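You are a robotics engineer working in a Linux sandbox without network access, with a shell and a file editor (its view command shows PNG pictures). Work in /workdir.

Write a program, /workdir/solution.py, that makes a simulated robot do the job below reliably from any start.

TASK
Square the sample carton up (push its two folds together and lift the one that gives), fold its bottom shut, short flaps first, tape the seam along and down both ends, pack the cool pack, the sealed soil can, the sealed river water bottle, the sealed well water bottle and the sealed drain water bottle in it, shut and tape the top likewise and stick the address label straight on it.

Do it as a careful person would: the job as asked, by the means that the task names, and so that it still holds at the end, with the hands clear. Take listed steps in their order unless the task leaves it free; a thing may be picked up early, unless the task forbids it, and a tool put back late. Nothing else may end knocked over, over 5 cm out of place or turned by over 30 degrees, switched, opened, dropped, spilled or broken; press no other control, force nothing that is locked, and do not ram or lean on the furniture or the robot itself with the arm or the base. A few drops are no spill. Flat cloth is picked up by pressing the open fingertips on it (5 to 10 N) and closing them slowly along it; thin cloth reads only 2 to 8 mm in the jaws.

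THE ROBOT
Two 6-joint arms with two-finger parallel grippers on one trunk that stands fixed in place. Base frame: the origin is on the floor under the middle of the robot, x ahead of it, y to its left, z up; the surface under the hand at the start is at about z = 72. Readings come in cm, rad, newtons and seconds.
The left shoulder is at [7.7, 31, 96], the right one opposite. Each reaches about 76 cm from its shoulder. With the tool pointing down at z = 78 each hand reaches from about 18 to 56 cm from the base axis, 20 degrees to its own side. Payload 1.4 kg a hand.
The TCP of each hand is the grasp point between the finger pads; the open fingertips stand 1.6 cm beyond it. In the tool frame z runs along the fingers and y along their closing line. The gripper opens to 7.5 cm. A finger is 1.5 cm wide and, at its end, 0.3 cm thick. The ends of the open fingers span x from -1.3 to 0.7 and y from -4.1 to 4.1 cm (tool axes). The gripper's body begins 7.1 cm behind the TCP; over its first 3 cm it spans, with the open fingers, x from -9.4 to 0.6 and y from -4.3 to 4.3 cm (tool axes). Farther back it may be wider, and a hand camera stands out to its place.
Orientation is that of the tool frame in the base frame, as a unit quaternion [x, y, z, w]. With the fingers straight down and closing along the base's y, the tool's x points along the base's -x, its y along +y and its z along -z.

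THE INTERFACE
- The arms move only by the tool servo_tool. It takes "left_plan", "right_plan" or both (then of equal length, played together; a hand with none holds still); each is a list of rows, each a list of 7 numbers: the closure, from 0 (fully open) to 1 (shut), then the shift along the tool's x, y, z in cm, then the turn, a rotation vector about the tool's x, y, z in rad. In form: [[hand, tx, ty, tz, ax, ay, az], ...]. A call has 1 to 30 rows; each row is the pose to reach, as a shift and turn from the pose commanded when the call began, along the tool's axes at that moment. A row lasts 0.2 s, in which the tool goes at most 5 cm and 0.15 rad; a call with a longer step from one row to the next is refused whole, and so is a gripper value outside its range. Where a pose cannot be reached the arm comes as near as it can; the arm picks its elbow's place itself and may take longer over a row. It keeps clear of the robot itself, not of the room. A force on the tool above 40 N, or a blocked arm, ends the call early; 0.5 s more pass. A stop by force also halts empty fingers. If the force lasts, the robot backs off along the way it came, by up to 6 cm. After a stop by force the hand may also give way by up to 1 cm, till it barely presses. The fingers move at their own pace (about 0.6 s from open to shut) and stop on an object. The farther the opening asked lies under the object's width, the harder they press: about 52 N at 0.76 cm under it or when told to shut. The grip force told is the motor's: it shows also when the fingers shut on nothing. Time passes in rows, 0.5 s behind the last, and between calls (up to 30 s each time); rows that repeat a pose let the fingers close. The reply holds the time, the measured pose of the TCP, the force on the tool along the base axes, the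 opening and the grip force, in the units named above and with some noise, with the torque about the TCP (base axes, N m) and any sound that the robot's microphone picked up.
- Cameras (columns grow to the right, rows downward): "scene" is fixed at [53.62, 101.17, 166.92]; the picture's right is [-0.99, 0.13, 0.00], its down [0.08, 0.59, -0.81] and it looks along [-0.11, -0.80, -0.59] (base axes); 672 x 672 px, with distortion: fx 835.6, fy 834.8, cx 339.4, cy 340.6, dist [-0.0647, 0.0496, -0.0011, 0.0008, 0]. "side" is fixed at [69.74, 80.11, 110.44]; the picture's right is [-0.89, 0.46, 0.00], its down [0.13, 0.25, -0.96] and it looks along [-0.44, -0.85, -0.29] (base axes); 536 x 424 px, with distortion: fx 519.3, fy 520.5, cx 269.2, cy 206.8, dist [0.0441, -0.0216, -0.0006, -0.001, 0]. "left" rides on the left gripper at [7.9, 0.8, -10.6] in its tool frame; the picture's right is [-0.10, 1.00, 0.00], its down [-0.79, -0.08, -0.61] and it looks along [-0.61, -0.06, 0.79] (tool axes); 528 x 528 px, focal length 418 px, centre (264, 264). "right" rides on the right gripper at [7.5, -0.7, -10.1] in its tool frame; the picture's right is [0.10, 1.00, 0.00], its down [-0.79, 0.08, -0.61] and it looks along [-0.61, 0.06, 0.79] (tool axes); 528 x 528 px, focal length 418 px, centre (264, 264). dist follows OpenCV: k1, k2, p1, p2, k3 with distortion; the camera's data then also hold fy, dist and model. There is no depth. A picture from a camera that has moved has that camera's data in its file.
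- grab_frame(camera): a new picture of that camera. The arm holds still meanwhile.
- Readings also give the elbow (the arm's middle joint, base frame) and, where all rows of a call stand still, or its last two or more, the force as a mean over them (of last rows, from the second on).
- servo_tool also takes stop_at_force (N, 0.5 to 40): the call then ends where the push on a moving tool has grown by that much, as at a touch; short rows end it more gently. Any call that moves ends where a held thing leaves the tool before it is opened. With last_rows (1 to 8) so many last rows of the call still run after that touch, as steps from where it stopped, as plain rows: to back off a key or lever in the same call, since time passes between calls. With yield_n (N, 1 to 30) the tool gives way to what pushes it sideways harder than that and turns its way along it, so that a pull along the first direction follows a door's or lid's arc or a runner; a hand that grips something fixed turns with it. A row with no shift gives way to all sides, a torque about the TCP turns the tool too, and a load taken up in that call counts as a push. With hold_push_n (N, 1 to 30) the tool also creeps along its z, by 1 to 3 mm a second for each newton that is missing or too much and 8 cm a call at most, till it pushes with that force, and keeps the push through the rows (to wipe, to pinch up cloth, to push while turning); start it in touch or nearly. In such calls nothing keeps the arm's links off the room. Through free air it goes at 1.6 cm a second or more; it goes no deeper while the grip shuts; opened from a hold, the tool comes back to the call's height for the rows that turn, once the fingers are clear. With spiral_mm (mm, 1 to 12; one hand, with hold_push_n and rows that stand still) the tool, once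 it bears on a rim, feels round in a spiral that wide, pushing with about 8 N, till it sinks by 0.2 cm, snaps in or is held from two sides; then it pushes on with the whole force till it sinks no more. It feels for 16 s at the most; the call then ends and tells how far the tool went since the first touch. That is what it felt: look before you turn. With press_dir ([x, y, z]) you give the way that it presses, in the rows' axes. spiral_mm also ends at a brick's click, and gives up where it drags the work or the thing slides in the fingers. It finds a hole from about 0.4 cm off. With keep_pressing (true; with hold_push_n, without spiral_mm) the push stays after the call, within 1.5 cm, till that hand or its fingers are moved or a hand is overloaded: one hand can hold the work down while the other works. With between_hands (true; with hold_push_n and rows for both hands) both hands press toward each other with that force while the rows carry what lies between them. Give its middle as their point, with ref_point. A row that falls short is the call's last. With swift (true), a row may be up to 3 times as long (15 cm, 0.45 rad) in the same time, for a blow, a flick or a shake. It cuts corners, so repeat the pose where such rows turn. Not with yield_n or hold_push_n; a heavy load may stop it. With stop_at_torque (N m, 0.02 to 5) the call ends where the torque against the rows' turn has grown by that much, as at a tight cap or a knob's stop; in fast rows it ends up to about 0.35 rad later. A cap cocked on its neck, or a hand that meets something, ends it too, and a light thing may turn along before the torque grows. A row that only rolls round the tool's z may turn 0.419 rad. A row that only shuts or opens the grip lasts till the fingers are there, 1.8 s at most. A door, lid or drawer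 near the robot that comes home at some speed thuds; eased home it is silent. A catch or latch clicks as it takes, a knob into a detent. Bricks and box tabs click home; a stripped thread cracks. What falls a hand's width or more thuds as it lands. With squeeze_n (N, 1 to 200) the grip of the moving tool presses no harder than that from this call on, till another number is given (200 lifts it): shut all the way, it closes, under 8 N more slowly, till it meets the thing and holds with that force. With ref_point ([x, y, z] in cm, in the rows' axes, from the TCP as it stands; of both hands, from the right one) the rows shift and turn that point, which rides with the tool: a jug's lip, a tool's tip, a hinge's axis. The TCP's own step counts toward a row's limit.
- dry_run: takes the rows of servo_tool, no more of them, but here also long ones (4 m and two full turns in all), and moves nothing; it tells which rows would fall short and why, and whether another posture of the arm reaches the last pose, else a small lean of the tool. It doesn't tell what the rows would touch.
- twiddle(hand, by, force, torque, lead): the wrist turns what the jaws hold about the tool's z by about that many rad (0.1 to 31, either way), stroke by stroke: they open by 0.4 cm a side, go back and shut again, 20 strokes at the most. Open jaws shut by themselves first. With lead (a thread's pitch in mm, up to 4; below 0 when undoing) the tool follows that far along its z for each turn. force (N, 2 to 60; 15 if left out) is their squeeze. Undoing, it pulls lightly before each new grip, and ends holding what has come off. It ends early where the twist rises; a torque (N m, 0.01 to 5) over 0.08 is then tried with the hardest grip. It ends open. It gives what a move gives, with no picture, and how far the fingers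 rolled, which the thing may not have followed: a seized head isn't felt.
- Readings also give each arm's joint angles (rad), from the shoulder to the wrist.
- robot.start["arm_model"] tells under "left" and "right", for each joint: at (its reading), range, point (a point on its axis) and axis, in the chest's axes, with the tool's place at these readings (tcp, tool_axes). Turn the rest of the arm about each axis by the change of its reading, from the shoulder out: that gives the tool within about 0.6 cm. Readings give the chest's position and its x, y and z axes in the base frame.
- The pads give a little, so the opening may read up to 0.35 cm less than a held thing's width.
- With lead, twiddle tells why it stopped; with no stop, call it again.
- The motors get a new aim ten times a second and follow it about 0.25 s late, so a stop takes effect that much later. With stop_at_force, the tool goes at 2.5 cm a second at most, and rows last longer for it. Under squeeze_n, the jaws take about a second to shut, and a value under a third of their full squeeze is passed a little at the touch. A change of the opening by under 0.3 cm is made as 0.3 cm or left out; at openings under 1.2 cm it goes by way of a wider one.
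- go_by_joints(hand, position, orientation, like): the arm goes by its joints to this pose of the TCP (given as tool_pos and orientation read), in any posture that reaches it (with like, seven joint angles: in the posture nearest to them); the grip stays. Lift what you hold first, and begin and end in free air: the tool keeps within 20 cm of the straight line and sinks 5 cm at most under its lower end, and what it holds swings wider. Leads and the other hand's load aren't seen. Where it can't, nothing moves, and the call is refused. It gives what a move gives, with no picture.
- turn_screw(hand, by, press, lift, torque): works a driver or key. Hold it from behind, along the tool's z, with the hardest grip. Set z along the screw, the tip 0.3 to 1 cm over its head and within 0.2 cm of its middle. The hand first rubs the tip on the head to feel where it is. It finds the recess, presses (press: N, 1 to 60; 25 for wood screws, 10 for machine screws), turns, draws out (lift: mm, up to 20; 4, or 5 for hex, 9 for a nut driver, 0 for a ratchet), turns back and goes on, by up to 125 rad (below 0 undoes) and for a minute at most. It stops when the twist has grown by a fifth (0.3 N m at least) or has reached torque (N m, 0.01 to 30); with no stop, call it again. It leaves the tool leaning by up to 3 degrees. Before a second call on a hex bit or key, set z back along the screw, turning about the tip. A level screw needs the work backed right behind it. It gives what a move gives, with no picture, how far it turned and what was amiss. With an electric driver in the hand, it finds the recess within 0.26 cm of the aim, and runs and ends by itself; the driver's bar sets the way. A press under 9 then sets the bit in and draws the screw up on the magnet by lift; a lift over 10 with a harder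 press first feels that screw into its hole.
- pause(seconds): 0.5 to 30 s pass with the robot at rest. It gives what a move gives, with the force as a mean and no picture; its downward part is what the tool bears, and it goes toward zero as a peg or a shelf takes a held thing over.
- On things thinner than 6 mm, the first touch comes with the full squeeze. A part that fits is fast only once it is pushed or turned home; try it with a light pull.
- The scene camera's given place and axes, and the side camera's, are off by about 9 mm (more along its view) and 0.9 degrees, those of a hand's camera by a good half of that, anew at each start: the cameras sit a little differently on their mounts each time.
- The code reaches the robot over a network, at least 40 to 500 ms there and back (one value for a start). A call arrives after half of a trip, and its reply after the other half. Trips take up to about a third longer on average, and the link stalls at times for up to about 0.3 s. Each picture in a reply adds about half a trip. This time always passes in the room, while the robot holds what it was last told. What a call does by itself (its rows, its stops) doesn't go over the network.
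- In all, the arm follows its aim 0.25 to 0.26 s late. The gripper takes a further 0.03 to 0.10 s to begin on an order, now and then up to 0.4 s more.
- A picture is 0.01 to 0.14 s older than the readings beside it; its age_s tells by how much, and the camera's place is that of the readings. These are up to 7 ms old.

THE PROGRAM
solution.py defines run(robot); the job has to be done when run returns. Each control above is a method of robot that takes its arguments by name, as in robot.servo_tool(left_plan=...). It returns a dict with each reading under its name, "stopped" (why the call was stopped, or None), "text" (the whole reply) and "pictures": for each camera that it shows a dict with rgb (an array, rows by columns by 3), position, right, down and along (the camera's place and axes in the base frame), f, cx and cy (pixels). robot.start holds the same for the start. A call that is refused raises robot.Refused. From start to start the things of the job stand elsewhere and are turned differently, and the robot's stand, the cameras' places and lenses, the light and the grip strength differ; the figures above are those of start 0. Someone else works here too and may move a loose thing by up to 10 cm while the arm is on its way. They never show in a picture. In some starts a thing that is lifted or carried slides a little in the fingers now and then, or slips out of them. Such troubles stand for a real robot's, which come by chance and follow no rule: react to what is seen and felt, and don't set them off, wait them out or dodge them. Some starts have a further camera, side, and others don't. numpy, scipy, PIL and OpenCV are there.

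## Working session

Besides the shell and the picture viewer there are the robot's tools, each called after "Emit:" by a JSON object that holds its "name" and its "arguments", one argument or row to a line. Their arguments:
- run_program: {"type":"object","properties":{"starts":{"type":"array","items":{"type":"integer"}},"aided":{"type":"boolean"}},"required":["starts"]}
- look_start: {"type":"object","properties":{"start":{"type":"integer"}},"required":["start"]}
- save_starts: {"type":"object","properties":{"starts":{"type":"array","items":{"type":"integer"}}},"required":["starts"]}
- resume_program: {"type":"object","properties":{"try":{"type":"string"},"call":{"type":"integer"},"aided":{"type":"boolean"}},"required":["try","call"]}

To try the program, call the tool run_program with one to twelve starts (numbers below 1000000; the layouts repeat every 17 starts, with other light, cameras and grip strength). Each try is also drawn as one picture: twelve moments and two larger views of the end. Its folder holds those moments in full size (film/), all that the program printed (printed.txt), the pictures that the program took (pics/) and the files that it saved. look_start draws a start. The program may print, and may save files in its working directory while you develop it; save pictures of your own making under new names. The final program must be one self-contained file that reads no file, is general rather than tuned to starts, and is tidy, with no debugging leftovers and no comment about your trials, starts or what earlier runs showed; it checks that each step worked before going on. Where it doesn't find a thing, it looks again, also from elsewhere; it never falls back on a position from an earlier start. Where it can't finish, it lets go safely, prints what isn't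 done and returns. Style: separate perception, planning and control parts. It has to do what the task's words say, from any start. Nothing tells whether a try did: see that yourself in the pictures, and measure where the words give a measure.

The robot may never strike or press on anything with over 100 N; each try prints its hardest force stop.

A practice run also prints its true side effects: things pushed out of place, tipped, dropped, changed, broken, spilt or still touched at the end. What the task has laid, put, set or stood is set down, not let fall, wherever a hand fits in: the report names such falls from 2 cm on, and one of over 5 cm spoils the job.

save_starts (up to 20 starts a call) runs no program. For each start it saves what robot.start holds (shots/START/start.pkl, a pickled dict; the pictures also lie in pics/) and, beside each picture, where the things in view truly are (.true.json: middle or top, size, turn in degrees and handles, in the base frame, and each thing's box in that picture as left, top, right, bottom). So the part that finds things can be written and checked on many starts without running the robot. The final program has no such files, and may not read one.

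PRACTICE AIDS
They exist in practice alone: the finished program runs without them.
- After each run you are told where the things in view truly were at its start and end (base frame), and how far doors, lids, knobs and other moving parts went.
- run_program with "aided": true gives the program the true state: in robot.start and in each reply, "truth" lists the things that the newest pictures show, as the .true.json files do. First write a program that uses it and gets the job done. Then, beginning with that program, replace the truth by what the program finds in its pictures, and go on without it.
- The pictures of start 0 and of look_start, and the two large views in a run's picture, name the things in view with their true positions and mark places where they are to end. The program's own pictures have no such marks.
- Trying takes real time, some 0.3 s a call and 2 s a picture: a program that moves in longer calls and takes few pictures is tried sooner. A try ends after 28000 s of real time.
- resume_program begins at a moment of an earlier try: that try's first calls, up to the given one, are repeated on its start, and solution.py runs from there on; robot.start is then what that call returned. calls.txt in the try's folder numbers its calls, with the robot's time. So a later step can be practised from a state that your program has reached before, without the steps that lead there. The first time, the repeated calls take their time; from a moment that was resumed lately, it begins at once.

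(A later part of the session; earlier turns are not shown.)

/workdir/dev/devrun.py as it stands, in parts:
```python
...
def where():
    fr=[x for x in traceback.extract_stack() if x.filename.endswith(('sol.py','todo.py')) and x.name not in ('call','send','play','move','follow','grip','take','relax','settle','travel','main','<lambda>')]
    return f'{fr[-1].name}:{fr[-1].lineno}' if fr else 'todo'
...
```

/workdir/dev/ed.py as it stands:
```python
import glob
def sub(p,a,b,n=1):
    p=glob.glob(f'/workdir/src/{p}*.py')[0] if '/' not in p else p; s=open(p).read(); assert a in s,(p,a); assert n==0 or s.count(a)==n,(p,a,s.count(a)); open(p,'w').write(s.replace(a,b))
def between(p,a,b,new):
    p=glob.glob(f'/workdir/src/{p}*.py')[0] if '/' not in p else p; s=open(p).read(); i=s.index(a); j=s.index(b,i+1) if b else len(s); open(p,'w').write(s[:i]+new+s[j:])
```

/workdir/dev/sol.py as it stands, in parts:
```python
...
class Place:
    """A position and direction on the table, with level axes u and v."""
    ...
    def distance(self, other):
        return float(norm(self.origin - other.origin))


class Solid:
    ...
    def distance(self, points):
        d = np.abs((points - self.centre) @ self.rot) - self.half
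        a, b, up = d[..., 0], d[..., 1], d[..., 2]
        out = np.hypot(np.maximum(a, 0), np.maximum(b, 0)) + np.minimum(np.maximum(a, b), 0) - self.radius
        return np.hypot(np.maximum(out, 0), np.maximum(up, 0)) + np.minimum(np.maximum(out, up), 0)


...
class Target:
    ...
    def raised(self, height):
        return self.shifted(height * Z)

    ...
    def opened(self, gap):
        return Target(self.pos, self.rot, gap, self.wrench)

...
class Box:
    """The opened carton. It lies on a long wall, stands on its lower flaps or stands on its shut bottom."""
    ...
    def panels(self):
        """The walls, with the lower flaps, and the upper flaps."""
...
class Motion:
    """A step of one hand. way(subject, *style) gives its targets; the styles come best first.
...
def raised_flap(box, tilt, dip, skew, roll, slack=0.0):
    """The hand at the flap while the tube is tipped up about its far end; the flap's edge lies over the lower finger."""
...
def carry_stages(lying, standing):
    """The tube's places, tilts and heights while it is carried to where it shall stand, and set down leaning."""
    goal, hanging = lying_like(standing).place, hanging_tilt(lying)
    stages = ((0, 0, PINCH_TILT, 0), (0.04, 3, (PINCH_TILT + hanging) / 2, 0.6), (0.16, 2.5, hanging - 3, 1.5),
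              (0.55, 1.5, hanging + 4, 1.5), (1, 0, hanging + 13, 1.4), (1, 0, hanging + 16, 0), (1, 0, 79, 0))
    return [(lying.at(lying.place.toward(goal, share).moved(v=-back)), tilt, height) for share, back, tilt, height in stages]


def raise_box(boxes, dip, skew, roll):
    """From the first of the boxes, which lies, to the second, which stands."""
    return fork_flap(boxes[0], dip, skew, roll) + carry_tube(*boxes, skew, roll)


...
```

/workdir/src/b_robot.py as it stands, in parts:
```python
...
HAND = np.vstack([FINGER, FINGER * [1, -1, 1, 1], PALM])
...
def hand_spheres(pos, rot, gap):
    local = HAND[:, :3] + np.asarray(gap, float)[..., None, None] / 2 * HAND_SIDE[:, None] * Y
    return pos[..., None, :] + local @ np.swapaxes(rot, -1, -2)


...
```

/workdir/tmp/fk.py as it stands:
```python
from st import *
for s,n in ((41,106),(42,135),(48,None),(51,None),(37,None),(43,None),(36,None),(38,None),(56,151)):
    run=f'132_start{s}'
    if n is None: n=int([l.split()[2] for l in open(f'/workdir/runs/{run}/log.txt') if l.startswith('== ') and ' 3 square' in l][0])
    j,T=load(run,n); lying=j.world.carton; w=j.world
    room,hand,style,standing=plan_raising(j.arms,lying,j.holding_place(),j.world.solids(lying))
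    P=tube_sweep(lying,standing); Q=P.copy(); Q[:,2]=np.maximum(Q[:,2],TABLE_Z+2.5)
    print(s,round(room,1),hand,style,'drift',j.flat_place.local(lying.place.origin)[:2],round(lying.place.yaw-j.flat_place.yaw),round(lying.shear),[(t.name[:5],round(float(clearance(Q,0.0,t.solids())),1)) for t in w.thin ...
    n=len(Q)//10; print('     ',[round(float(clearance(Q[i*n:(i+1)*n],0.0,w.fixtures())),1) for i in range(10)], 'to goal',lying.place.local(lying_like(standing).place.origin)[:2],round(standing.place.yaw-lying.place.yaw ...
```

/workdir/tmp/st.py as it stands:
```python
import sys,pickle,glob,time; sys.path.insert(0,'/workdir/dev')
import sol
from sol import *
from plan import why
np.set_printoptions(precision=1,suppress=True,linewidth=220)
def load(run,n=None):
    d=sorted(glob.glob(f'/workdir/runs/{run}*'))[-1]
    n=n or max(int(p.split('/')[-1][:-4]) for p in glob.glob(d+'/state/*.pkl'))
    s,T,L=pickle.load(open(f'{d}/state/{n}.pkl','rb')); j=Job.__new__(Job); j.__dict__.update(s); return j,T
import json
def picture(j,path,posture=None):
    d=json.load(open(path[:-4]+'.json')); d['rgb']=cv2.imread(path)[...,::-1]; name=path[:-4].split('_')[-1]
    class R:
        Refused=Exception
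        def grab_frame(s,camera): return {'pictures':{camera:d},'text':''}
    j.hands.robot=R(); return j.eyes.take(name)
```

```bash
cd /workdir/dev; python3 - <<'EOF'
from ed import *
sub('f_',"def raise_box(",'''def carry_tube(lying, standing, skew, roll):
    """While the tube hangs, its flap bends a little."""
    return [raised_flap(box, tilt, tilt + 4 * height, skew, roll).opened(0).raised(height)
            for box, tilt, height in carry_stages(lying, standing)]


def raise_box(''')
EOF
./build; cd ../tmp; python3 fk.py
```

```text
41 3 left (55, -34, 90) drift [0.6 0.8] 0 50 [('leafl', 2.3)] 5.1
      [8.0, 5.1, 2.3, 3.9, 5.4, 11.9, 6.5, 6.2, 6.6, 6.7] to goal [  2.1 -26.6] -7
42 2.5 right (55, 24, 90) drift [-2.1 -0.7] -3 47 [('addre', 1.5)] 6.3
      [3.4, 3.2, 2.3, 1.5, 1.6, 7.5, 8.9, 8.2, 7.8, 7.9] to goal [  1.9 -20. ] -20
48 2.2 right (49, 0, -90) drift [-1.7  1. ] 0 48 [('leafl', 1.2), ('addre', 1.8)] 8.5
      [4.0, 3.7, 1.2, 1.8, 2.6, 6.7, 11.4, 10.4, 9.7, 9.6] to goal [  9.2 -25.6] 19
51 3.0 right (49, 0, 90) drift [-0.9  1.1] -3 53 [('addre', 2.0)] 8.1
      [3.5, 3.4, 3.1, 2.3, 2.0, 7.7, 10.8, 10.1, 9.7, 9.7] to goal [ -0.7 -22. ] -20
37 3 right (35, -20, -90) drift [-1.1  0.3] 2 69 [('addre', 2.2)] 3.9
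      [3.4, 3.3, 3.2, 3.6, 3.3, 2.2, 8.4, 7.6, 7.2, 7.0] to goal [ 35.6 -21.2] 23
43 3 right (35, 0, -90) drift [-1.3  1.3] 0 50 [] 9.4
      [7.3, 7.2, 4.4, 6.2, 6.8, 5.3, 4.8, 4.7, 4.6, 4.5] to goal [ 17.6 -26.4] 21
36 3 right (42, 0, -90) drift [-1.   0.7] 0 45 [] 9.3
      [2.8, 2.7, 2.6, 4.0, 5.0, 10.1, 13.5, 12.8, 12.5, 12.5] to goal [  7.7 -27. ] 21
38 3 right (35, 0, -90) drift [-2.   0.3] 1 48 [] 9.4
      [3.9, 3.7, 2.7, 3.1, 4.6, 11.3, 8.9, 8.3, 8.0, 8.1] to goal [ 17.7 -25. ] 18
56 1.0 right (49, 24, 90) drift [-1.4  1.9] -3 48 [('addre', 0.0)] 7.7
      [0.3, 0.1, 0.0, 1.6, 1.5, 6.5, 6.1, 5.4, 5.2, 5.2] to goal [  7.  -27.6] -14
```

Emit:
{"name": "resume_program", "arguments": {
  "try": "132_start41",
  "call": 106,
  "aided": true
}}

```text
start 41: the program ran to its end; ended at 389 s after 62 calls; force stops 0; side effects: pk gun was pushed out of place; picture: runs/133_start41/film.png
truly, at the start (base frame, cm): sample carton middle [36.3, 14.1, 72.2], turned -70.0 degrees; cool pack middle [31.0, 35.9, 73.2], turned -28.0 degrees; sample carton inside top [32.1, 12.6, 80.3], turned -70.0 degrees; sealed soil can middle [43.6, 46.7, 73.6], turned -84.0 degrees; sealed river water bottle middle [56.0, 19.3, 75.8], turned 133.0 degrees; sealed well water bottle middle [48.2, 33.5, 75.8], turned 167.0 degrees; sealed drain water bottle middle [55.4, 54.7, 75.8], turned 44.0 degrees; address label middle [58.8, 42.0, 79.5], turned -82.0 degrees; sample carton back bottom flap middle [33.1, -4.0, 73.1], turned to 0.0 degrees (shut 90.0, open 0.0); sample carton front bottom flap middle [27.7, 11.0, 72.2], turned to 0.0 degrees (shut 90.0, open 0.0); sample carton left bottom flap middle [26.9, 14.5, 72.8], turned to 0.0 degrees (shut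 90.0, open 0.0); sample carton right bottom flap middle [34.6, -7.2, 72.5], turned to -0.0 degrees (shut 90.0, open 0.0); sample carton back wall middle [41.7, -1.0, 73.1], turned to 178.0 degrees (shut 90.0, open 0.0); sample carton left wall middle [35.2, 17.4, 72.8], turned to 2.0 degrees (shut 90.0, open 0.0); sample carton right wall middle [42.9, -4.3, 72.5], turned to 2.0 degrees (shut 90.0, open 0.0); sample carton back top flap middle [50.3, 2.1, 73.1], turned to 0.0 degrees (shut 90.0, open 0.0)
truly, at the end (base frame, cm): sample carton middle [31.8, -14.3, 85.1], turned -59.0 degrees; cool pack middle [31.0, 35.9, 73.2], turned -28.0 degrees; sample carton inside top [38.8, -10.1, 89.6], turned -59.0 degrees; sealed soil can middle [43.6, 46.7, 73.6], turned -84.0 degrees; sealed river water bottle middle [56.0, 19.3, 75.8], turned 133.0 degrees; sealed well water bottle middle [48.2, 33.5, 75.8], turned 167.0 degrees; sealed drain water bottle middle [55.4, 54.7, 75.8], turned 44.0 degrees; address label middle [58.8, 42.0, 79.5], turned -82.0 degrees; sample carton left wall middle [33.0, -0.4, 85.1], turned to 87.2 degrees (shut 90.0, open 0.0); sample carton left bottom flap middle [34.8, -3.7, 91.4], turned to 67.6 degrees (shut 90.0, open 0.0); sample carton left top flap middle [32.9, -0.3, 76.4], turned to -1.3 degrees (shut 90.0, open 0.0); sample carton front bottom flap middle [31.7, -14.4, 94.3], turned to -1.4 degrees (shut 90.0, open 0.0); sample carton back bottom flap middle [46.3, -6.5, 94.3], turned to -1.4 degrees (shut 90.0, open 0.0); sample carton back wall middle [46.2, -6.5, 85.1], turned to 92.8 degrees (shut 90.0, open 0.0); sample carton front top flap middle [31.8, -14.3, 76.0], turned to -0.4 degrees (shut 90.0, open 0.0);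 sample carton back top flap middle [46.1, -6.6, 76.0], turned to 1.2 degrees (shut 90.0, open 0.0)
truly, parts that move: sample carton back bottom flap turns from 90 (shut) to 0 (open) degrees: 0 at the start, -7.7 to 3.4 on the way, -1.4 at the end; sample carton front bottom flap turns from 90 (shut) to 0 (open) degrees: 0 at the start, -2.6 to 0.1 on the way, -1.4 at the end; sample carton left bottom flap turns from 90 (shut) to 0 (open) degrees: 0 at the start, 0 to 130.5 on the way, 67.6 at the end; sample carton right bottom flap turns from 90 (shut) to 0 (open) degrees: -0 at the start, -1.6 to 118.2 on the way, 74.4 at the end; sample carton back wall turns from 90 (shut) to 0 (open) degrees: 178 at the start, 61.8 to 178 on the way, 92.8 at the end; sample carton left wall turns from 90 (shut) to 0 (open) degrees: 2 at the start, 2 to 118.2 on the way, 87.2 at the end; sample carton right wall turns from 90 (shut) to 0 (open) degrees: 2 at the start, 2 to 118.2 on the way, 87.2 at the end; sample carton back top flap turns from 90 (shut) to 0 (open) degrees: 0 at the start, -0.5 to 1.2 on the way, 1.2 at the end
```

Emit:
{"name": "resume_program", "arguments": {
  "try": "132_start56",
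  "call": 151,
  "aided": true
}}

```text
start 56: the program ran to its end; ended at 564 s after 61 calls; force stops 0; side effects: pk gun was pushed out of place; picture: runs/134_start56/film.png
truly, at the start (base frame, cm): sample carton middle [28.4, -18.5, 72.2], turned -131.0 degrees; cool pack middle [40.5, 4.5, 73.2], turned 42.0 degrees; sample carton inside top [25.0, -15.6, 80.3], turned -131.0 degrees; sealed soil can middle [43.3, 16.9, 73.6], turned -41.0 degrees; sealed river water bottle middle [43.6, -6.6, 75.8], turned -33.0 degrees; sealed well water bottle middle [51.0, 10.0, 75.8], turned 111.0 degrees; sealed drain water bottle middle [49.2, 23.2, 75.8], turned 48.0 degrees; address label middle [61.1, -0.7, 79.5], turned -171.0 degrees; sample carton left wall middle [30.7, -15.9, 72.8], turned to 2.0 degrees (shut 90.0, open 0.0); sample carton left bottom flap middle [24.1, -10.1, 72.8], turned to 0.0 degrees (shut 90.0, open 0.0); sample carton left top flap middle [37.3, -21.6, 72.8], turned to 0.0 degrees (shut 90.0, open 0.0); sample carton front bottom flap middle [21.5, -12.5, 72.2], turned to 0.0 degrees (shut 90.0, open 0.0); sample carton front top flap middle [35.2, -24.5, 72.2], turned to 0.0 degrees (shut 90.0, open 0.0); sample carton back wall middle [17.9, -30.6, 73.1], turned to 178.0 degrees (shut 90.0, open 0.0); sample carton back bottom flap middle [11.0, -24.6, 73.1], turned to 0.0 degrees (shut 90.0, open 0.0); sample carton back top flap middle [24.7, -36.6, 73.1], turned to 0.0 degrees (shut 90.0, open 0.0)
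truly, at the end (base frame, cm): sample carton middle [33.5, -22.2, 85.1], turned -58.0 degrees; cool pack middle [66.7, 9.6, 73.2], turned -20.0 degrees; sample carton inside top [40.4, -17.8, 89.6], turned -58.0 degrees; sealed soil can middle [55.4, 19.8, 73.6], turned -121.0 degrees; sealed river water bottle middle [59.5, -32.1, 75.8], turned -13.0 degrees; sealed well water bottle middle [69.2, -24.2, 75.8], turned 71.0 degrees; sealed drain water bottle middle [49.2, 23.2, 75.8], turned 48.0 degrees; address label middle [61.1, -0.7, 79.5], turned -171.0 degrees; sample carton right bottom flap middle [45.0, -24.7, 91.3], turned to 69.3 degrees (shut 90.0, open 0.0); sample carton front bottom flap middle [33.4, -22.2, 94.3], turned to -1.4 degrees (shut 90.0, open 0.0); sample carton back bottom flap middle [47.8, -14.1, 94.3], turned to -1.4 degrees (shut 90.0, open 0.0); sample carton right wall middle [46.9, -28.1, 85.1], turned to 87.0 degrees (shut 90.0, open 0.0); sample carton left bottom flap middle [36.2, -11.5, 91.4], turned to 66.8 degrees (shut 90.0, open 0.0); sample carton back wall middle [47.7, -14.2, 85.1], turned to 93.0 degrees (shut 90.0, open 0.0); sample carton left wall middle [34.4, -8.3, 85.1], turned to 87.0 degrees (shut 90.0, open 0.0); sample carton right top flap middle [46.9, -28.1, 76.4], turned to -1.3 degrees (shut 90.0, open 0.0)
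truly, parts that move: sample carton left wall turns from 90 (shut) to 0 (open) degrees: 2 at the start, 2 to 122.4 on the way, 87 at the end; sample carton left bottom flap turns from 90 (shut) to 0 (open) degrees: 0 at the start, 0 to 126.4 on the way, 66.8 at the end; sample carton left top flap turns from 90 (shut) to 0 (open) degrees: 0 at the start, -1 to 0 on the way, -1 at the end; sample carton front bottom flap turns from 90 (shut) to 0 (open) degrees: 0 at the start, -2.3 to 0.1 on the way, -1.4 at the end; sample carton front top flap turns from 90 (shut) to 0 (open) degrees: 0 at the start, 0 to 0.1 on the way, 0.1 at the end; sample carton back wall turns from 90 (shut) to 0 (open) degrees: 178 at the start, 57.6 to 178 on the way, 93 at the end; sample carton back bottom flap turns from 90 (shut) to 0 (open) degrees: 0 at the start, -1.5 to 2.9 on the way, -1.4 at the end; sample carton back top flap turns from 90 (shut) to 0 (open) degrees: 0 at the start, 0 to 1.5 on the way, 1.2 at the end
```

```bash
cd /workdir; for r in 133 134; do dev/summ $r; grep -h "raise_by_flap\|  T \[\|  box\|off" runs/${r}_*/log.txt | head -16 | cut -c1-150; done
```

```text
--- 133_start41: 4@119 5@168 end@168 
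   T [39.8, 3.2, 72.2] yaw -70 tilt 0 | Bw=131 Lw=49 Rw=49
#112 raise_by_flap:2753 L 45,-5,96 e-0.3,0.0,-0.3 a1 g0.8 
   T [45.1, 4.0, 77.8] yaw -62 tilt 26 | Bw=124 Lw=56 Rw=56
#113 raise_by_flap:2754 L 45,-5,96 e-0.0,-0.2,0.1 a0 g0.3 
   T [45.1, 4.8, 78.1] yaw -66 tilt 27 | Bb=-8 Bw=126 Lw=54 Rw=54
#114 raise_by_flap:2758 L 38,-12,97 e0.2,-0.2,1.5 a2 g0.2 
   T [29.3, -1.1, 85.5] yaw -75 tilt 80 | Bb=3 Bw=152 Lw=28 Rb=-2 Rw=28
#115 raise_by_flap:2759 L 38,-12,97 e0.2,-0.1,1.4 a2 g2.0 
   T [28.8, -0.1, 84.7] yaw -80 tilt 75 | Bb=2 Bw=138 Rw=42
#116 raise_by_flap:2761 L 43,-11,103 e0.1,0.3,0.1 a0 g3.5 
   T [33.2, 0.7, 85.1] yaw -81 tilt 90 | Bw=132 Lw=48 Rw=48
   box  [ 39.9  -3.1 -80.3  48.3  -0.1   1.4  -0.6   2.9] err [ nan  nan  0.7  nan  1.2  0.  -0.6  2.8] (np.float64(1.2075471698113207), 2)
   off
   T [28.1, -10.8, 85.1] yaw -76 tilt 89 | Bw=89 Lw=91 Rw=91
   T [28.2, -10.8, 85.1] yaw -76 tilt 89 | Bw=91 Lb=2 Lw=89 Rb=0 Rw=89
   T [28.2, -10.8, 85.1] yaw -76 tilt 89 | Lb=18
--- 134_start56: 4@164 5@212 end@212 
   T [40.6, 1.2, 72.2] yaw -77 tilt 0 | Bw=132 Lw=48
#156 raise_by_flap:2753 R 44,-4,96 e0.1,-0.0,0.3 a1 g0.9 
   T [43.2, 2.5, 80.1] yaw -83 tilt 40 | Rt=-2
#157 raise_by_flap:2754 R 44,-4,96 e0.0,0.0,0.3 a1 g0.3 
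   T [43.2, 2.2, 80.2] yaw -81 tilt 39 | Bb=3 Rt=-4
#158 raise_by_flap:2758 R 36,-18,97 e0.3,0.3,0.5 a2 g0.3 
   T [23.8, -13.0, 85.1] yaw -93 tilt 81 | Bw=121 Lw=59 Rt=-1
#159 raise_by_flap:2759 R 36,-18,97 e0.2,0.3,0.4 a2 g2.0 
   T [24.1, -13.0, 85.0] yaw -93 tilt 83 |
#160 raise_by_flap:2761 R 41,-18,102 e0.1,-0.1,-0.0 a0 g3.5 
   T [25.8, -13.1, 85.1] yaw -93 tilt 90 |
   T [25.8, -13.1, 85.1] yaw -93 tilt 90 | Rw=58
   box  [ 32.9 -16.9 -93.8  57.9   1.    1.2   0.4   0.5] err [ 0.3  0.7 -0.8 -1.1  1.  -0.3  0.4  0.4] (np.float64(0.9571865443425076), 2)
   off
   T [26.1, -17.3, 85.2] yaw -92 tilt 90 | Bw=88 Lw=92 Rw=92
   T [26.0, -17.4, 85.2] yaw -93 tilt 90 | Bw=89 Lw=91 Rw=91
```

```bash
cd /workdir/tmp; grep -n "^HAND = " -B1 -A12 ../src/b_robot.py | cut -c1-170; cat > fk2.py <<'EOF'
from st import *
lying=Box(Place(0,0,0),50,True); P=lying.panels()
for roll in (90,-90):
  for skew in (-34,-28,-20,0,15,20,24):
    out=[]
    for dip in (0,20,35,55):
        t=raised_flap(lying,0,dip,skew,roll); c=hand_spheres(t.pos,t.rot,t.gap); d=np.min([p.distance(c) for p in P],0)-HAND[:,3]
        body=HAND[:,2]<-6.5; k=np.where(body,d,9).argmin(); out.append((round(float(d[k]),1),HAND[k,:3].round(0).tolist()))
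    print(roll,skew,out)
EOF
python3 fk2.py
```

```text
23-    [1, 0, -12.2, 0.9], [4.5, 0, -12.2, 0.9], [8.2, 0, -12, 1.9]])
24:HAND = np.vstack([FINGER, FINGER * [1, -1, 1, 1], PALM])
25-HAND_SIDE = np.r_[np.ones(len(FINGER)), -np.ones(len(FINGER)), np.zeros(len(PALM))]
26-RADII = np.r_[HAND[:, 3], 3.3, 3.8, 3.5, 4.0, [3.2] * 5, 4.5, [3.3] * 4]
27-WIDE_RADII = RADII + np.r_[np.zeros(len(HAND) + 3), [3.0] * 6, 5.0, np.zeros(4)]         # kept between the two arms
28-FROM_TIP = np.r_[norm(HAND[:, :3] - TIP), np.full(len(RADII) - len(HAND), 20.0)]
29-
30-BEAM = Solid([3.8, 0, 82.4], [11.9, 43.3, 2.6])
31-TRUNK = [BEAM, Solid.post(0, 0, 6.5, 0, 85), Solid.post(-3.5, 0, 2.5, 85, 170)]
32-SHOULDERS = [Solid.post(6, y, 4.5, 85, 99) for y in (30, -30)]
33-
34-
35-def hand_spheres(pos, rot, gap):
36-    local = HAND[:, :3] + np.asarray(gap, float)[..., None, None] / 2 * HAND_SIDE[:, None] * Y
90 -34 [(2.9, [8.0, 0.0, -12.0]), (3.3, [-1.0, -2.0, -7.0]), (3.4, [-1.0, -2.0, -7.0]), (3.6, [-1.0, -2.0, -7.0])]
90 -28 [(3.2, [-1.0, -2.0, -7.0]), (3.4, [-1.0, -2.0, -7.0]), (3.6, [-1.0, -2.0, -7.0]), (3.7, [-1.0, -2.0, -7.0])]
90 -20 [(3.3, [-1.0, -2.0, -7.0]), (3.6, [-1.0, -2.0, -7.0]), (3.7, [-1.0, -2.0, -7.0]), (3.9, [-1.0, -2.0, -7.0])]
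90 0 [(3.2, [-1.0, -2.0, -7.0]), (3.5, [-1.0, -2.0, -7.0]), (3.7, [-1.0, -2.0, -7.0]), (3.9, [-1.0, -2.0, -7.0])]
90 15 [(1.3, [-8.0, 0.0, -8.0]), (1.5, [-8.0, 0.0, -8.0]), (1.9, [-8.0, 0.0, -8.0]), (1.9, [-8.0, -3.0, -8.0])]
90 20 [(0.5, [-8.0, 0.0, -8.0]), (0.8, [-8.0, 0.0, -8.0]), (1.1, [-8.0, 0.0, -8.0]), (1.1, [-8.0, -3.0, -8.0])]
90 24 [(-0.2, [-8.0, 0.0, -8.0]), (0.1, [-8.0, 0.0, -8.0]), (0.6, [-8.0, 0.0, -8.0]), (0.4, [-8.0, -3.0, -8.0])]
-90 -34 [(1.7, [8.0, 0.0, -12.0]), (1.9, [8.0, 0.0, -12.0]), (2.2, [8.0, 0.0, -12.0]), (2.9, [8.0, 0.0, -12.0])]
-90 -28 [(3.0, [8.0, 0.0, -12.0]), (3.2, [8.0, 0.0, -12.0]), (3.4, [8.0, 0.0, -12.0]), (3.7, [-1.0, 2.0, -7.0])]
-90 -20 [(3.3, [-1.0, 2.0, -7.0]), (3.6, [-1.0, 2.0, -7.0]), (3.7, [-1.0, 2.0, -7.0]), (3.9, [-1.0, 2.0, -7.0])]
-90 0 [(3.2, [-1.0, 2.0, -7.0]), (3.5, [-1.0, 2.0, -7.0]), (3.7, [-1.0, 2.0, -7.0]), (3.9, [-1.0, 2.0, -7.0])]
-90 15 [(1.4, [-8.0, 0.0, -8.0]), (1.7, [-8.0, 0.0, -8.0]), (2.0, [-8.0, 0.0, -8.0]), (2.0, [-8.0, 3.0, -8.0])]
-90 20 [(0.7, [-8.0, 0.0, -8.0]), (1.0, [-8.0, 0.0, -8.0]), (1.4, [-8.0, 0.0, -8.0]), (1.4, [-8.0, 3.0, -8.0])]
-90 24 [(0.2, [-8.0, 0.0, -8.0]), (0.5, [-8.0, 0.0, -8.0]), (1.0, [-8.0, 0.0, -8.0]), (0.9, [-8.0, 3.0, -8.0])]
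```

```bash
cd /workdir/dev; python3 - <<'EOF'
from ed import *
between('f_',"FORK_STYLES = ","END = {LEFT",'''FORK_STYLES = (35, 42, 49, 55), (0, -18, 20, -30), (90, -90)        # more skew would run the gripper into the flap
FORK_FLAP, RAISE_BOX = ({hand: Motion(hand, way, *FORK_STYLES, awkward=lambda dip, *_: dip > 50) for hand in HANDS}
                        for way in (fork_flap, raise_box))

# ---- the short flaps

''')
EOF
grep -n "^FORK_STYLES" -A14 ../runs/132_start41/sol_copy.py | cut -c1-100 | head -9; ./build; cd ..; dev/summ 132_start40; sed -n '/== checkpoint 45/,$p' runs/132_start40/log.txt | grep -v "^#[^|]*e-\?0\.[0-3],-\?0\.[0-3],-\?0\.[0-3] a[0-3] g[0-9.]* $" | cut -c1-170 | head -50
```

```text
1594:FORK_STYLES = (35, 42, 49), (0, 25, -25, 45), (90, -90)             # a steeper finger would pu
1595-FORK_FLAP = {hand: Motion(hand, fork_flap, *FORK_STYLES) for hand in HANDS}
1596-RAISE_BOX = {hand: Motion(hand, raise_box, *FORK_STYLES) for hand in HANDS}
1597-
1598-# Folding. The subject is the standing box.
1599-
1600-END = {LEFT: LEFT_END, RIGHT: RIGHT_END}
1601-OUTWARD = {LEFT: -1, RIGHT: 1}
1602-TUBE_SHEAR = 52                          # about where the squared tube comes to rest when it i
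--- 132_start40: 1@45 2@163 2@285 end@310 
Setback while trying to make room: the tape gun is not in the fingers
MOVED soil can 0.9120370149612427 [ 5.9 -5.3  0. ]
MOVED river water bottle 0.6180555820465088 [   1.8   -6.5 -340. ]
Setback while trying to square the carton up: the river water bottle is not to be seen
Trying again: the river water bottle is not in the fingers
Setback while trying to square the carton up: the river water bottle is not to be seen
Trying again: the river water bottle is not in the fingers
Trying again: the river water bottle is not where it was
Setback while trying to square the carton up: the river water bottle is not to be seen
Trying again: the river water bottle is not in the fingers
Setback while trying to square the carton up: the river water bottle is not to be seen
== checkpoint 285 2 square the carton up FAILED cpu=7 t=658
Not done: square the carton up; stand it up; fold the short bottom flaps; fold the long bottom flaps; tape the bottom; turn the box over; pack the sam
== checkpoint 45 1 find everything on the table  cpu=13 t=115
   find tape gun [ 20.3 -43.6 324.9] err [ 1.5  0.1 -0.1] [0.61, 0.59]
#55 shift_gun:2972 R 20,-57,75 e0.1,-0.5,0.1 a1 g1.4 
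#56 release_gun:2966 R 20,-57,75 e0.1,-0.5,0.1 a1 g4.6 
   find tape gun [ 20.9 -44.9 278.3] err [ 1.4 -0.2  0.3] [0.92, 0.64]
Setback while trying to make room: the tape gun is not in the fingers
#68 let_go:3331 L 37,52,111 e-0.2,0.1,0.3 a1 g7.5 | R 19,-58,75 e0.0,-0.1,-0.0 a1 g1.4 
#72 withdraw:2327 L 37,52,111 e-0.2,0.2,0.6 a1 g7.5 
   box  [  52.7  -12.5 -140.9    1.5   -1.1   -3.3    0.7   -0.1] err [ 0.8  0.5  1.1 -0.5 -1.1 -3.3  0.7 -0.1] (np.float64(0.9840909090909091), 2)
   find carton [  51.9  -12.7 -140.4] err [-0.   0.3  1.6] [0.97, 0.87]
   find tape gun [ 15.6 -45.6 299.3] err [ 1.2 -0.3  0.3] [0.5, 0.76]
#91 shift_gun:2972 R 25,-60,75 e-0.3,0.4,-0.1 a1 g2.3 
#92 release_gun:2966 R 25,-60,75 e-0.2,0.4,-0.1 a1 g4.6 
   find tape gun [ 26.3 -45.7 278. ] err [ 1.1 -0.   1. ] [0.83, 0.55]
#103 shift_gun:2972 R 25,-60,75 e-0.6,0.3,-0.1 a1 g2.3 
#104 release_gun:2966 R 25,-60,75 e-0.4,0.2,-0.1 a1 g4.6 
   find tape gun [ 26.7 -45.7 277. ] err [ 1.2 -0.1  2. ] [0.85, 0.58]
#115 shift_gun:2972 R 25,-60,75 e-0.5,0.4,-0.1 a1 g2.3 
#116 release_gun:2966 R 25,-60,75 e-0.4,0.2,-0.0 a1 g4.6 
   find tape gun [ 26.9 -45.6 276.5] err [ 1.3 -0.   1.5] [0.82, 0.53]
#127 shift_gun:2972 R 25,-60,75 e-0.5,0.4,0.0 a1 g2.3 
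   find tape gun [ 26.9 -45.7 276.4] err [ 1.3 -0.1  1.4] [0.87, 0.6]
carry cool pack left 56 0.0 277 [66. 28. 72.] 0 1.0 True
#139 take_item:2542 L 51,13,82 e-0.1,0.1,-0.4 a1 g5.1 
#140 set_item:2549 L 66,28,82 e0.0,0.2,0.4 a0 g5.1 
#141 set_item:2550 L 66,28,74 e-0.0,0.2,0.5 a0 g5.1 
#143 set_item:2554 L 66,28,72 e0.3,0.0,0.4 a1 g5.1 
#146 set_item:2562 L 64,28,81 e0.1,0.1,-0.9 a1 g7.0 
carry river water bottle left 48 0.0 320 [66. 10. 72.] 340 2.1 True
#147 take_item:2531 L 61,6,86 e-0.2,-0.1,-0.7 a1 g4.8 
#150 descend:768 L 64,4,80 e0.0,0.2,0.8 a1 g4.8 
#154 take_item:2542 L 64,4,87 e0.0,-0.4,-0.9 a1 g2.9 
#155 set_item:2549 L 66,10,87 e-0.2,0.1,-0.8 a1 g2.9 
#157 set_item:2550 L 66,10,79 e0.7,-0.0,2.0 a2 g2.9 
#158 set_item:2551 L 66,10,79 e1.0,-0.3,2.0 a3 g2.9 
#159 set_item:2554 L 66,10,78 e1.7,-0.5,3.5 a5 g2.9 
#160 set_item:2559 L 66,10,78 e1.7,-0.5,3.2 a5 g2.9 
#161 set_item:2560 L 66,10,78 e0.5,-0.1,0.7 a1 g4.8 
#162 set_item:2562 L 63,11,86 e-0.2,0.0,-1.3 a1 g4.8 
F [  44.5  -12.  -111. ] W [ 42. -12. -60.] gun [ 26.9 -45.7 276.4] [ 20.3 -43.6 324.9]
   off leafl[1.4 0.4 1.6] soil [-5.6  6.6  0. ] river[-1.4  6.6  0. ]
== checkpoint 163 2 make room  cpu=49 t=407
MOVED soil can 0.9120370149612427 [ 5.9 -5.3  0. ]
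   T [51.9, -13.0, 72.2] yaw -142 tilt 0 | Lw=2
   find soil can [68.  13.1 -0. ] err [0.2 0.9 0. ] [0.92, 1.0]
MOVED river water bottle 0.6180555820465088 [   1.8   -6.5 -340. ]
   T [51.9, -13.0, 72.2] yaw -142 tilt 0 | Bw=178
#172 look_at:2362 R 59,-5,93 e-0.1,0.4,-0.0 a0 g7.5 
   find river water bottle [67.8  3.5  0. ] err [0.4 0.1 0. ] [0.44, 0.0]
Setback while trying to square the carton up: the river water bottle is not to be seen
```

View /workdir/runs/132_start40/film.png

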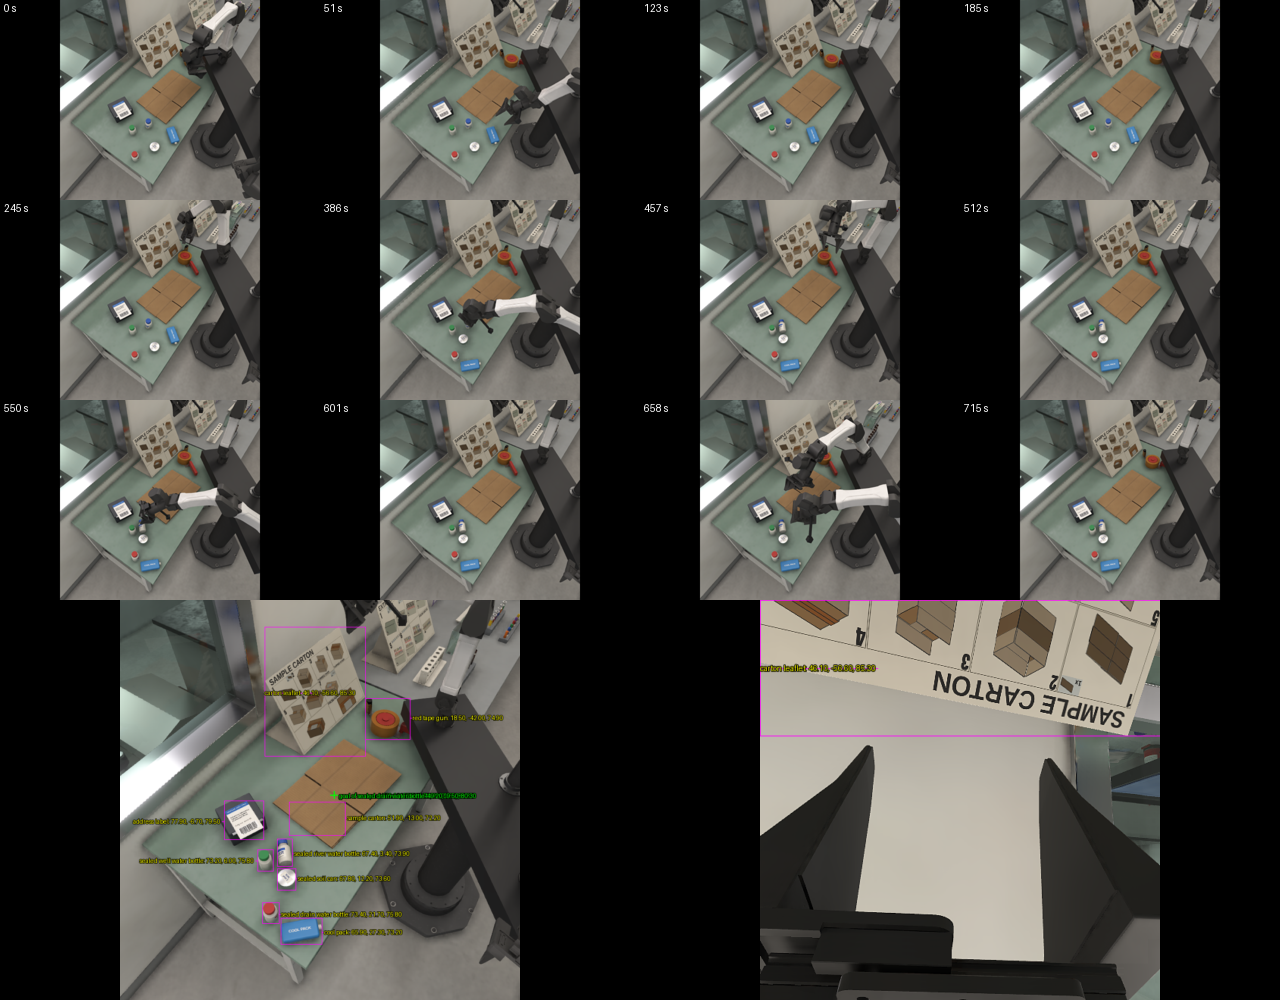

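```bash
cd /workdir; sed -i 's/^# ---- the short flaps$/# Folding. The subject is the standing box./' src/f_motions.py; dev/build; dev/summ 132_start38; sed -n '/== checkpoint 357/,$p' runs/132_start38/log.txt | grep -v "^#[^|]*e-\?0\.[0-5],-\?0\.[0-5],-\?0\.[0-5] a[0-3] g[0-9.]* $" | cut -c1-200 | head -75; grep -h "MOVED" -A1 runs/132_start{37,51,43,36,48,49,52,56,42}/log.txt | grep -v "^--\| T " | cut -c1-120
```

```text
--- 132_start38: 1@46 2@132 3@173 4@186 5@236 6@267 7@357 8@417 8@584 end@606 
MOVED river water bottle 0.9930555820465088 [ 9.1  0.7 -0. ]
Setback while trying to turn the box over: stopped in row 16 (right hand): the arm was blocked; the commanded pose is now the measured one
Setback while trying to turn the box over: stopped in row 17 (right hand): the arm was blocked; the commanded pose is now the measured one
Trying again: the river water bottle is not in the fingers
Trying again: stopped in row 6 (right hand): the held thing left the tool; the commanded pose is now the measured one
Setback while trying to pack the samples: the river water bottle is not to be seen
MOVED river water bottle 0.5902777910232544 [-4.5 -1.   0. ]
Setback while trying to pack the samples: the river water bottle is not to be seen
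Trying again: the river water bottle is not in the fingers
Trying again: the river water bottle is not where it was
Setback while trying to pack the samples: the river water bottle is not to be seen
MOVED river water bottle 0.6736111044883728 [1.5 4.3 0. ]
Setback while trying to pack the samples: the river water bottle is not to be seen
== checkpoint 584 8 pack the samples FAILED cpu=16 t=1281
Not done: pack the samples; fold the short top flaps; fold the long top flaps; tape the top; take the label; stick the label on; put the tape gun back
== checkpoint 357 7 tape the bottom  cpu=4 t=818
#360 approach:2320 R 52,-34,84 e-0.2,-0.6,9.7 a7 g0.0 STOP stopped in row 16 (right hand): the arm was blocked; the commanded pose is now the measure the right forearm leant on something, up to 35 N
Setback while trying to turn the box over: stopped in row 16 (right hand): the arm was blocked; the commanded pose is now the measured one
#362 let_go:3331 L 30,-9,84 e0.1,-0.1,0.0 a0 g0.0 | R 52,-35,94 e0.2,0.1,-0.1 a0 g0.0  the right forearm leant on something, up to 9 N
#363 withdraw:2327 R 52,-35,94 e0.2,0.1,-0.1 a0 g1.6  the right forearm leant on something, up to 9 N
#364 withdraw:2327 L 30,-9,84 e0.1,-0.1,0.1 a0 g1.6  the right forearm leant on something, up to 8 N
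#365 park:2311 L 37,51,111 e0.1,0.1,0.3 a0 g1.6  the right forearm leant on something, up to 9 N
#366 anchor left [-0.  -0.1  0.5] None 
#367 park:2311 R 37,-51,111 e0.0,-0.1,-0.6 a1 g1.6  the right forearm leant on something, up to 8 N
#368 anchor right [-0.2 -0.  -0.2] None 
   box  [ 43.9 -19.3 -50.7  89.9  91.3  88.4  86.8  84.5] err [-0.7  0.7  0.3  1.6  1.3 -1.9 -3.2 -5.7] (np.float64(0.9098901098901099), 2)
#374 approach:2320 R 51,-35,84 e-0.4,-2.2,8.1 a13 g0.0 STOP stopped in row 17 (right hand): the arm was blocked; the commanded pose is now the measure the right forearm leant on something, up to 17 N
Setback while trying to turn the box over: stopped in row 17 (right hand): the arm was blocked; the commanded pose is now the measured one
#376 let_go:3331 L 30,-9,84 e-0.0,-0.0,-0.0 a0 g0.0 | R 51,-37,92 e-0.0,0.1,0.1 a0 g0.0 
#382 anchor left [-0.   0.1  0.1] None 
#384 anchor right [-0.1 -0.  -0.2] None 
   box  [ 44.  -19.1 -49.2  87.1  92.1  93.7  88.2  84.2] err [-0.6  0.9  1.8 -1.2  2.1  3.4 -1.8 -6. ] (np.float64(0.9), 2)
#394 lay_on_side:3162 L 32,-11,84 e-0.0,-0.1,0.0 a0 g0.0 | R 50,-32,84 e-0.1,0.2,-0.2 a1 g0.0 
#396 lay_on_side:3164 L 33,-13,84 e-0.1,-0.1,0.1 a0 g0.0 | R 49,-31,84 e0.1,0.1,-0.1 a0 g0.0 
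#397 lay_on_side:3165 L 33,-13,84 e0.1,-0.1,0.2 a0 g0.0 F3,-4,0 | R 49,-31,84 e0.0,0.2,-0.1 a1 g0.0 F-3,4,0 
#398 lay_on_side:3168 L 36,-10,90 e0.2,-0.2,0.0 a1 g0.0 F3,-4,0 | R 52,-28,90 e0.1,0.1,0.2 a1 g0.0 F-3,4,0 
   T [42.5, -21.4, 92.9] yaw -50 tilt 130 |
#399 lay_on_side:3168 L 39,-7,85 e-0.2,-0.7,1.5 a3 g0.0 F3,-4,0 | R 51,-28,85 e1.0,0.1,1.2 a3 g0.0 F-3,4,0 
   T [43.6, -19.9, 92.0] yaw -57 tilt 130 |
#400 lay_on_side:3169 L 39,-7,84 e-0.1,-0.7,1.1 a3 g0.0 F3,-4,0 | R 51,-28,84 e0.8,0.0,1.4 a3 g0.0 F-3,4,0 
#401 lay_on_side:3170 L 39,-7,84 e-0.1,0.0,0.2 a1 g0.0 | R 51,-28,84 e0.3,-0.0,0.5 a1 g0.0 
   T [51.2, -13.9, 88.5] yaw -53 tilt 180 |
#402 lay_on_side:3172 L 37,-3,84 e-0.1,0.2,-0.3 a1 g0.0 | R 53,-32,84 e0.1,-0.1,0.3 a1 g0.0 
   box  [ 50.7 -13.3 -51.6  92.4   2.1   2.2   1.4   1.6] err [-0.5  0.6  1.4  4.3  2.1  2.2  1.4  1.6] (np.float64(0.981042654028436), 2)
   T [60.1, -7.3, 88.8] yaw -53 tilt 150 | Ft=-0
   T [59.9, -7.3, 88.4] yaw -53 tilt 145 |
   T [50.9, -15.2, 79.7] yaw -61 tilt 99 | Ft=2
   T [50.1, -15.6, 77.2] yaw -61 tilt 90 |
#414 raise_by_flap:2759 R 53,-13,94 e-0.1,0.2,-0.6 a1 g3.5 
   T [51.6, -14.8, 77.2] yaw -62 tilt 90 | Ft=-1
   box  [ 43.9 -17.9 -59.9  91.7   1.3   1.2   1.5   2. ] err [-0.6  1.   2.1 -0.6  0.7  2.3  1.6  0.9] (np.float64(0.949685534591195), 2)
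   off addre[-1.   1.2  1.1] cool [0.3 1.9 1. ] soil [-1.1  1.4  0. ] river[-0.7  1.5  0. ] well [-1.   1.2  0. ] drain[-1.5  1.   0. ]
== checkpoint 417 8 turn the box over  cpu=4 t=949
carry cool pack right 56 -3.1999999999999997 40 [ 28. -42.  72.] 260 1.2 False
#424 descend:770 R 62,-34,73 e0.3,0.1,0.7 a1 g7.0 
#425 take_item:2538 R 62,-34,73 e0.3,0.2,0.6 a1 g5.1 
#426 take_item:2542 R 62,-34,82 e-0.2,0.3,-0.6 a1 g5.1 
#430 set_item:2554 R 28,-39,72 e-0.2,-0.3,1.3 a2 g5.1 
#431 set_item:2559 R 28,-39,73 e-0.2,-0.3,0.9 a2 g5.1 
#432 set_item:2560 R 28,-39,73 e-0.2,-0.3,0.9 a2 g7.0 
carry cool pack right 90 0.0 440 [ 44.6 -17.5  72.9] -59.94953033961704 1.6 True
carry soil can left 48 0.0 340 [44.  2. 72.] 260 1.9 False
#452 descend:768 L 66,12,75 e-0.1,0.6,-0.1 a1 g7.2 
#456 take_item:2542 L 66,12,82 e-0.2,-0.3,-1.1 a1 g5.3 
#459 set_item:2550 L 44,2,74 e0.1,-0.3,0.7 a1 g5.3 
#464 set_item:2562 L 45,5,81 e-0.0,0.1,-0.6 a1 g7.2 
carry soil can right 90 0.0 140 [ 44.2 -17.7  75.2] -59.94953033961704 1.9 True
#481 set_item:2562 R 44,-18,95 e0.0,-0.2,-0.6 a1 g6.6 
carry river water bottle right 22 0.0 60 [40.  2. 72.] 340 -0.1 False
#488 descend:770 R 70,-15,79 e0.2,0.1,0.8 a1 g4.8 
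#489 take_item:2538 R 70,-15,79 e0.3,0.0,0.6 a1 g0.0 
Trying again: the river water bottle is not in the fingers
#490 regain:2575 R 70,-15,79 e0.3,0.0,0.6 a1 g4.8 
#491 regain:2576 R 70,-15,83 e-0.0,0.0,-0.8 a1 g4.8 
#493 look_at:2362 R 64,-21,94 e0.1,-0.0,-0.6 a1 g7.5 
   find river water bottle [ 70.6 -14.5  -0. ] err [-0.6  1.4  0. ] [0.99, 0.95]
carry river water bottle right 22 0.0 60 [44.  2. 72.] 340 0.2 False
#502 take_item:2542 R 71,-15,88 e0.3,0.1,-1.1 a1 g0.0 STOP stopped in row 6 (right hand): the held thing left the tool; the commanded pose is now the
Trying again: stopped in row 6 (right hand): the held thing left the tool; the commanded pose is now the measured one
#507 anchor right [-0.1  0.  -0.5] None 
#512 anchor left [ 0.1 -0.2  0.6] None 
   find river water bottle [ 70.3 -15.9  -0. ] err [3.1 3.9 0. ] [0.42, 0.0]
Setback while trying to pack the samples: the river water bottle is not to be seen
#515 let_go:3331 L 62,-5,91 e0.1,-0.2,0.5 a1 g7.5 | R 60,-18,90 e-0.0,0.1,0.2 a0 g7.5 
   box  [ 44.  -17.9 -60.1  91.8   2.7   2.    0.6   2.6] err [-0.5  1.   1.9 -0.5  2.1  3.1  0.7  1.5] (np.float64(0.9375), 2)
MOVED river water bottle 0.5902777910232544 [-4.5 -1.   0. ]
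#529 look_at:2362 R 57,-23,96 e-0.1,0.2,-0.6 a1 g7.5 
   find river water bottle [ 65.7 -16.9   0. ] err [-1.5  2.9  0. ] [0.26, 0.0]
Setback while trying to pack the samples: the river water bottle is not to be seen
#534 let_go:3331 L 58,-10,89 e0.1,-0.0,0.5 a1 g7.5 | R 57,-23,96 e-0.1,0.2,-0.5 a1 g7.5 
MOVED drain water bottle 0.9930555820465088 [ 3.8 -1.7 -0. ]
#175 look_at:2362 L 61,6,96 e-0.1,0.2,0.1 a0 g7.5 
MOVED well water bottle 0.9861111044883728 [  3.    2.7 -80. ]
#207 look_at:2362 L 53,19,97 e-0.1,-0.0,0.0 a0 g7.5 
MOVED address label 0.16388888657093048 [  3.    0.6 -36. ]
#683 look_at:2362 R 55,-15,98 e-0.3,0.1,0.0 a0 g7.5 
MOVED address label 0.3222222328186035 [  2.6   1.4 -24. ]
#705 look_at:2362 R 62,-18,94 e-0.2,0.0,0.2 a0 g7.5 
MOVED address label 0.29999998211860657 [  2.6   1.4 -24. ]
#726 look_at:2362 R 59,-21,97 e-0.2,0.2,0.3 a0 g7.5 
MOVED well water bottle 0.0 [ -10.6  -10.6 -240. ]
#155 look_at:2362 R 52,-29,98 e-0.2,0.1,-0.1 a0 g7.5 
MOVED well water bottle 0.0 [ -10.6  -10.6 -240. ]
#169 look_at:2362 R 49,-34,95 e-0.1,0.1,0.1 a0 g7.5 
MOVED well water bottle 0.0 [ -10.6  -10.6 -240. ]
#183 look_at:2362 R 52,-30,95 e-0.1,0.1,-0.2 a0 g7.5 
```

```bash
cd /workdir; cat > dev/show <<'EOF'
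#!/usr/bin/env python3
# show NAME... : print functions/methods/classes from src
import sys,glob,ast
for p in sorted(glob.glob('/workdir/src/*.py')):
    s=open(p).read(); L=s.split('\n')
    for n in ast.walk(ast.parse(s)):
        if isinstance(n,(ast.FunctionDef,ast.ClassDef)) and n.name in sys.argv[1:]:
            print('#',p[13:]); print('\n'.join(l for l in L[n.lineno-1:n.end_lineno] if l.strip()))
EOF
chmod +x dev/show; dev/show descend settle move sight is_clear measure Survey
```

```text
# c_control.py
    def move(self, speed=2.0, turn_rate=7.0, ramp=1.0, rest=1, options=None, **ways):
        """Go straight through each hand's way points, the hands in step.
        speed, turn_rate and ramp bound the cm, degrees and newtons of change in one row.
        """
        ways = {hand: way if isinstance(way, list) else [way] for hand, way in ways.items()}
        now = {hand: self.targets[hand] for hand in ways}
        paths = {hand: [] for hand in ways}
        for index in range(max(map(len, ways.values()))):
            ahead, rows = {}, 1
            for hand, way in ways.items():
                a, b = now[hand], way[min(index, len(way) - 1)]
                ahead[hand] = b if b.gap is not None else b.opened(a.gap)
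                rows = max(rows, norm(b.pos - a.pos) / speed, norm(b.wrench[:3] - a.wrench[:3]) / ramp,
                           math.degrees(norm(to_rotvec(a.rot.T @ b.rot))) / turn_rate)
            rows = math.ceil(rows - 1e-6)
            for hand in ways:
                paths[hand] += [now[hand].toward(ahead[hand], (row + 1) / rows) for row in range(rows)]
            now = ahead
        self.play({hand: path + path[-1:] * rest for hand, path in paths.items()}, options)
# c_control.py
    def settle(self, *hands, within=0.5):
        """In free air: learn how far the joints rest off their targets and make up for it."""
        off = [hand for hand in hands if norm(self.lag(hand)) > within]
        for hand in off:
            target = self.targets[hand]
            error = self.arms[hand].solve(target.pos, target.rot)[0] - self.joints(hand)
            error[np.abs(error) < 0.004] = 0
            self.droop[hand] = np.clip(self.droop[hand] + 0.85 * error, -0.035, 0.035)
            self.drag[hand] = np.where(error, np.sign(error), self.drag[hand])
        if off:
            self.move(**{hand: self.targets[hand] for hand in off})
# c_control.py
    def descend(self, hand, *way):
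        """Come down to a target that lies close over something hard."""
        self.move(1.2, **{hand: [*way[:-1], way[-1].raised(1.4)]})
        self.settle(hand, within=0.4)
        self.move(CREEP, **{hand: way[-1]})
# d_perception.py
class Survey:
    """What a set of pictures shows on level planes over a square of the table."""
    CELL = 0.4
    def __init__(self, pictures, middle, reach):
        self.pictures, self.planes = pictures, {}
        self.corner, self.size = np.asarray(middle[:2]) - reach, int(2 * reach / self.CELL) + 1
        self.points = self.CELL * np.stack(np.indices((self.size, self.size)), -1) + self.corner
    def votes(self, height, wanted):
        """From -1 to 1 for each cell: whether the pictures that see it show these classes there."""
        if height not in self.planes:
            points = np.dstack([self.points, np.full(self.points.shape[:2], TABLE_Z + height)])
            self.planes[height] = np.array([picture.classes_at(points) for picture in self.pictures], np.uint8)
        classes = self.planes[height]
        seen = (classes != HIDDEN).sum(0)
        return ((2 * among(classes, wanted).sum(0) - seen) / np.maximum(seen, 1)).astype(np.float32)
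    def search(self, thing, yaws=None, allowed=None):
        """The place where the thing's pattern fits best, and how well, up to 1."""
        if yaws is None:
            yaws = np.arange(0, thing.period, 6) if thing.period else [0]
        pad = int(34 / self.CELL)
        maps = [np.pad(self.votes(points[0, 2], wanted), pad) for points, wanted in thing.pattern]
        best = None, -1.0
        for yaw in yaws:
            score = np.zeros((self.size, self.size), np.float32)
            for (points, _), votes in zip(thing.pattern, maps):
                shifts = pad + np.rint(points @ spin(2, math.radians(yaw)).T / self.CELL).astype(int)
                score += sum(votes[i:i + self.size, j:j + self.size] for i, j, _ in shifts) / len(points)
            score = cv2.blur(score, (3, 3)) / len(maps)
            if allowed is not None:
                score[~allowed] = -1
            cell = np.unravel_index(score.argmax(), score.shape)
            if score[cell] > best[1]:
                best = Place(*self.points[cell], yaw), float(score[cell])
        return best
# d_perception.py
def measure(thing, place, pictures, spread=1.0):
    """Refine a thing's place by its outline."""
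    numbers, quality = fit_outlines(lambda trial: placed_outlines(thing, trial), place.numbers,
                                    [spread, spread, 6 * spread if thing.period else 1e-3], pictures)
    return Place(*numbers), quality
# d_perception.py
def is_clear(score, quality):
    """Whether a thing's pattern and outline fit well enough to act on."""
    return score > 0.45 and score + quality > 0.85
# d_perception.py
def sight(thing, picture):
    """Where one uncalibrated picture shows a thing whose place is roughly known, or None."""
    yaws = thing.place.yaw + np.arange(-12, 13, 3) if thing.period else None
    survey = Survey([picture], thing.place.origin, 6 + thing.radius)
    place, score = survey.search(thing, yaws, norm(survey.points - thing.place.origin[:2]) < 6)
    if score < (0.3 if thing.period else 0.55):
        return None
    place, quality = measure(thing, place, [picture])
    return place if quality > 0.6 else None
```

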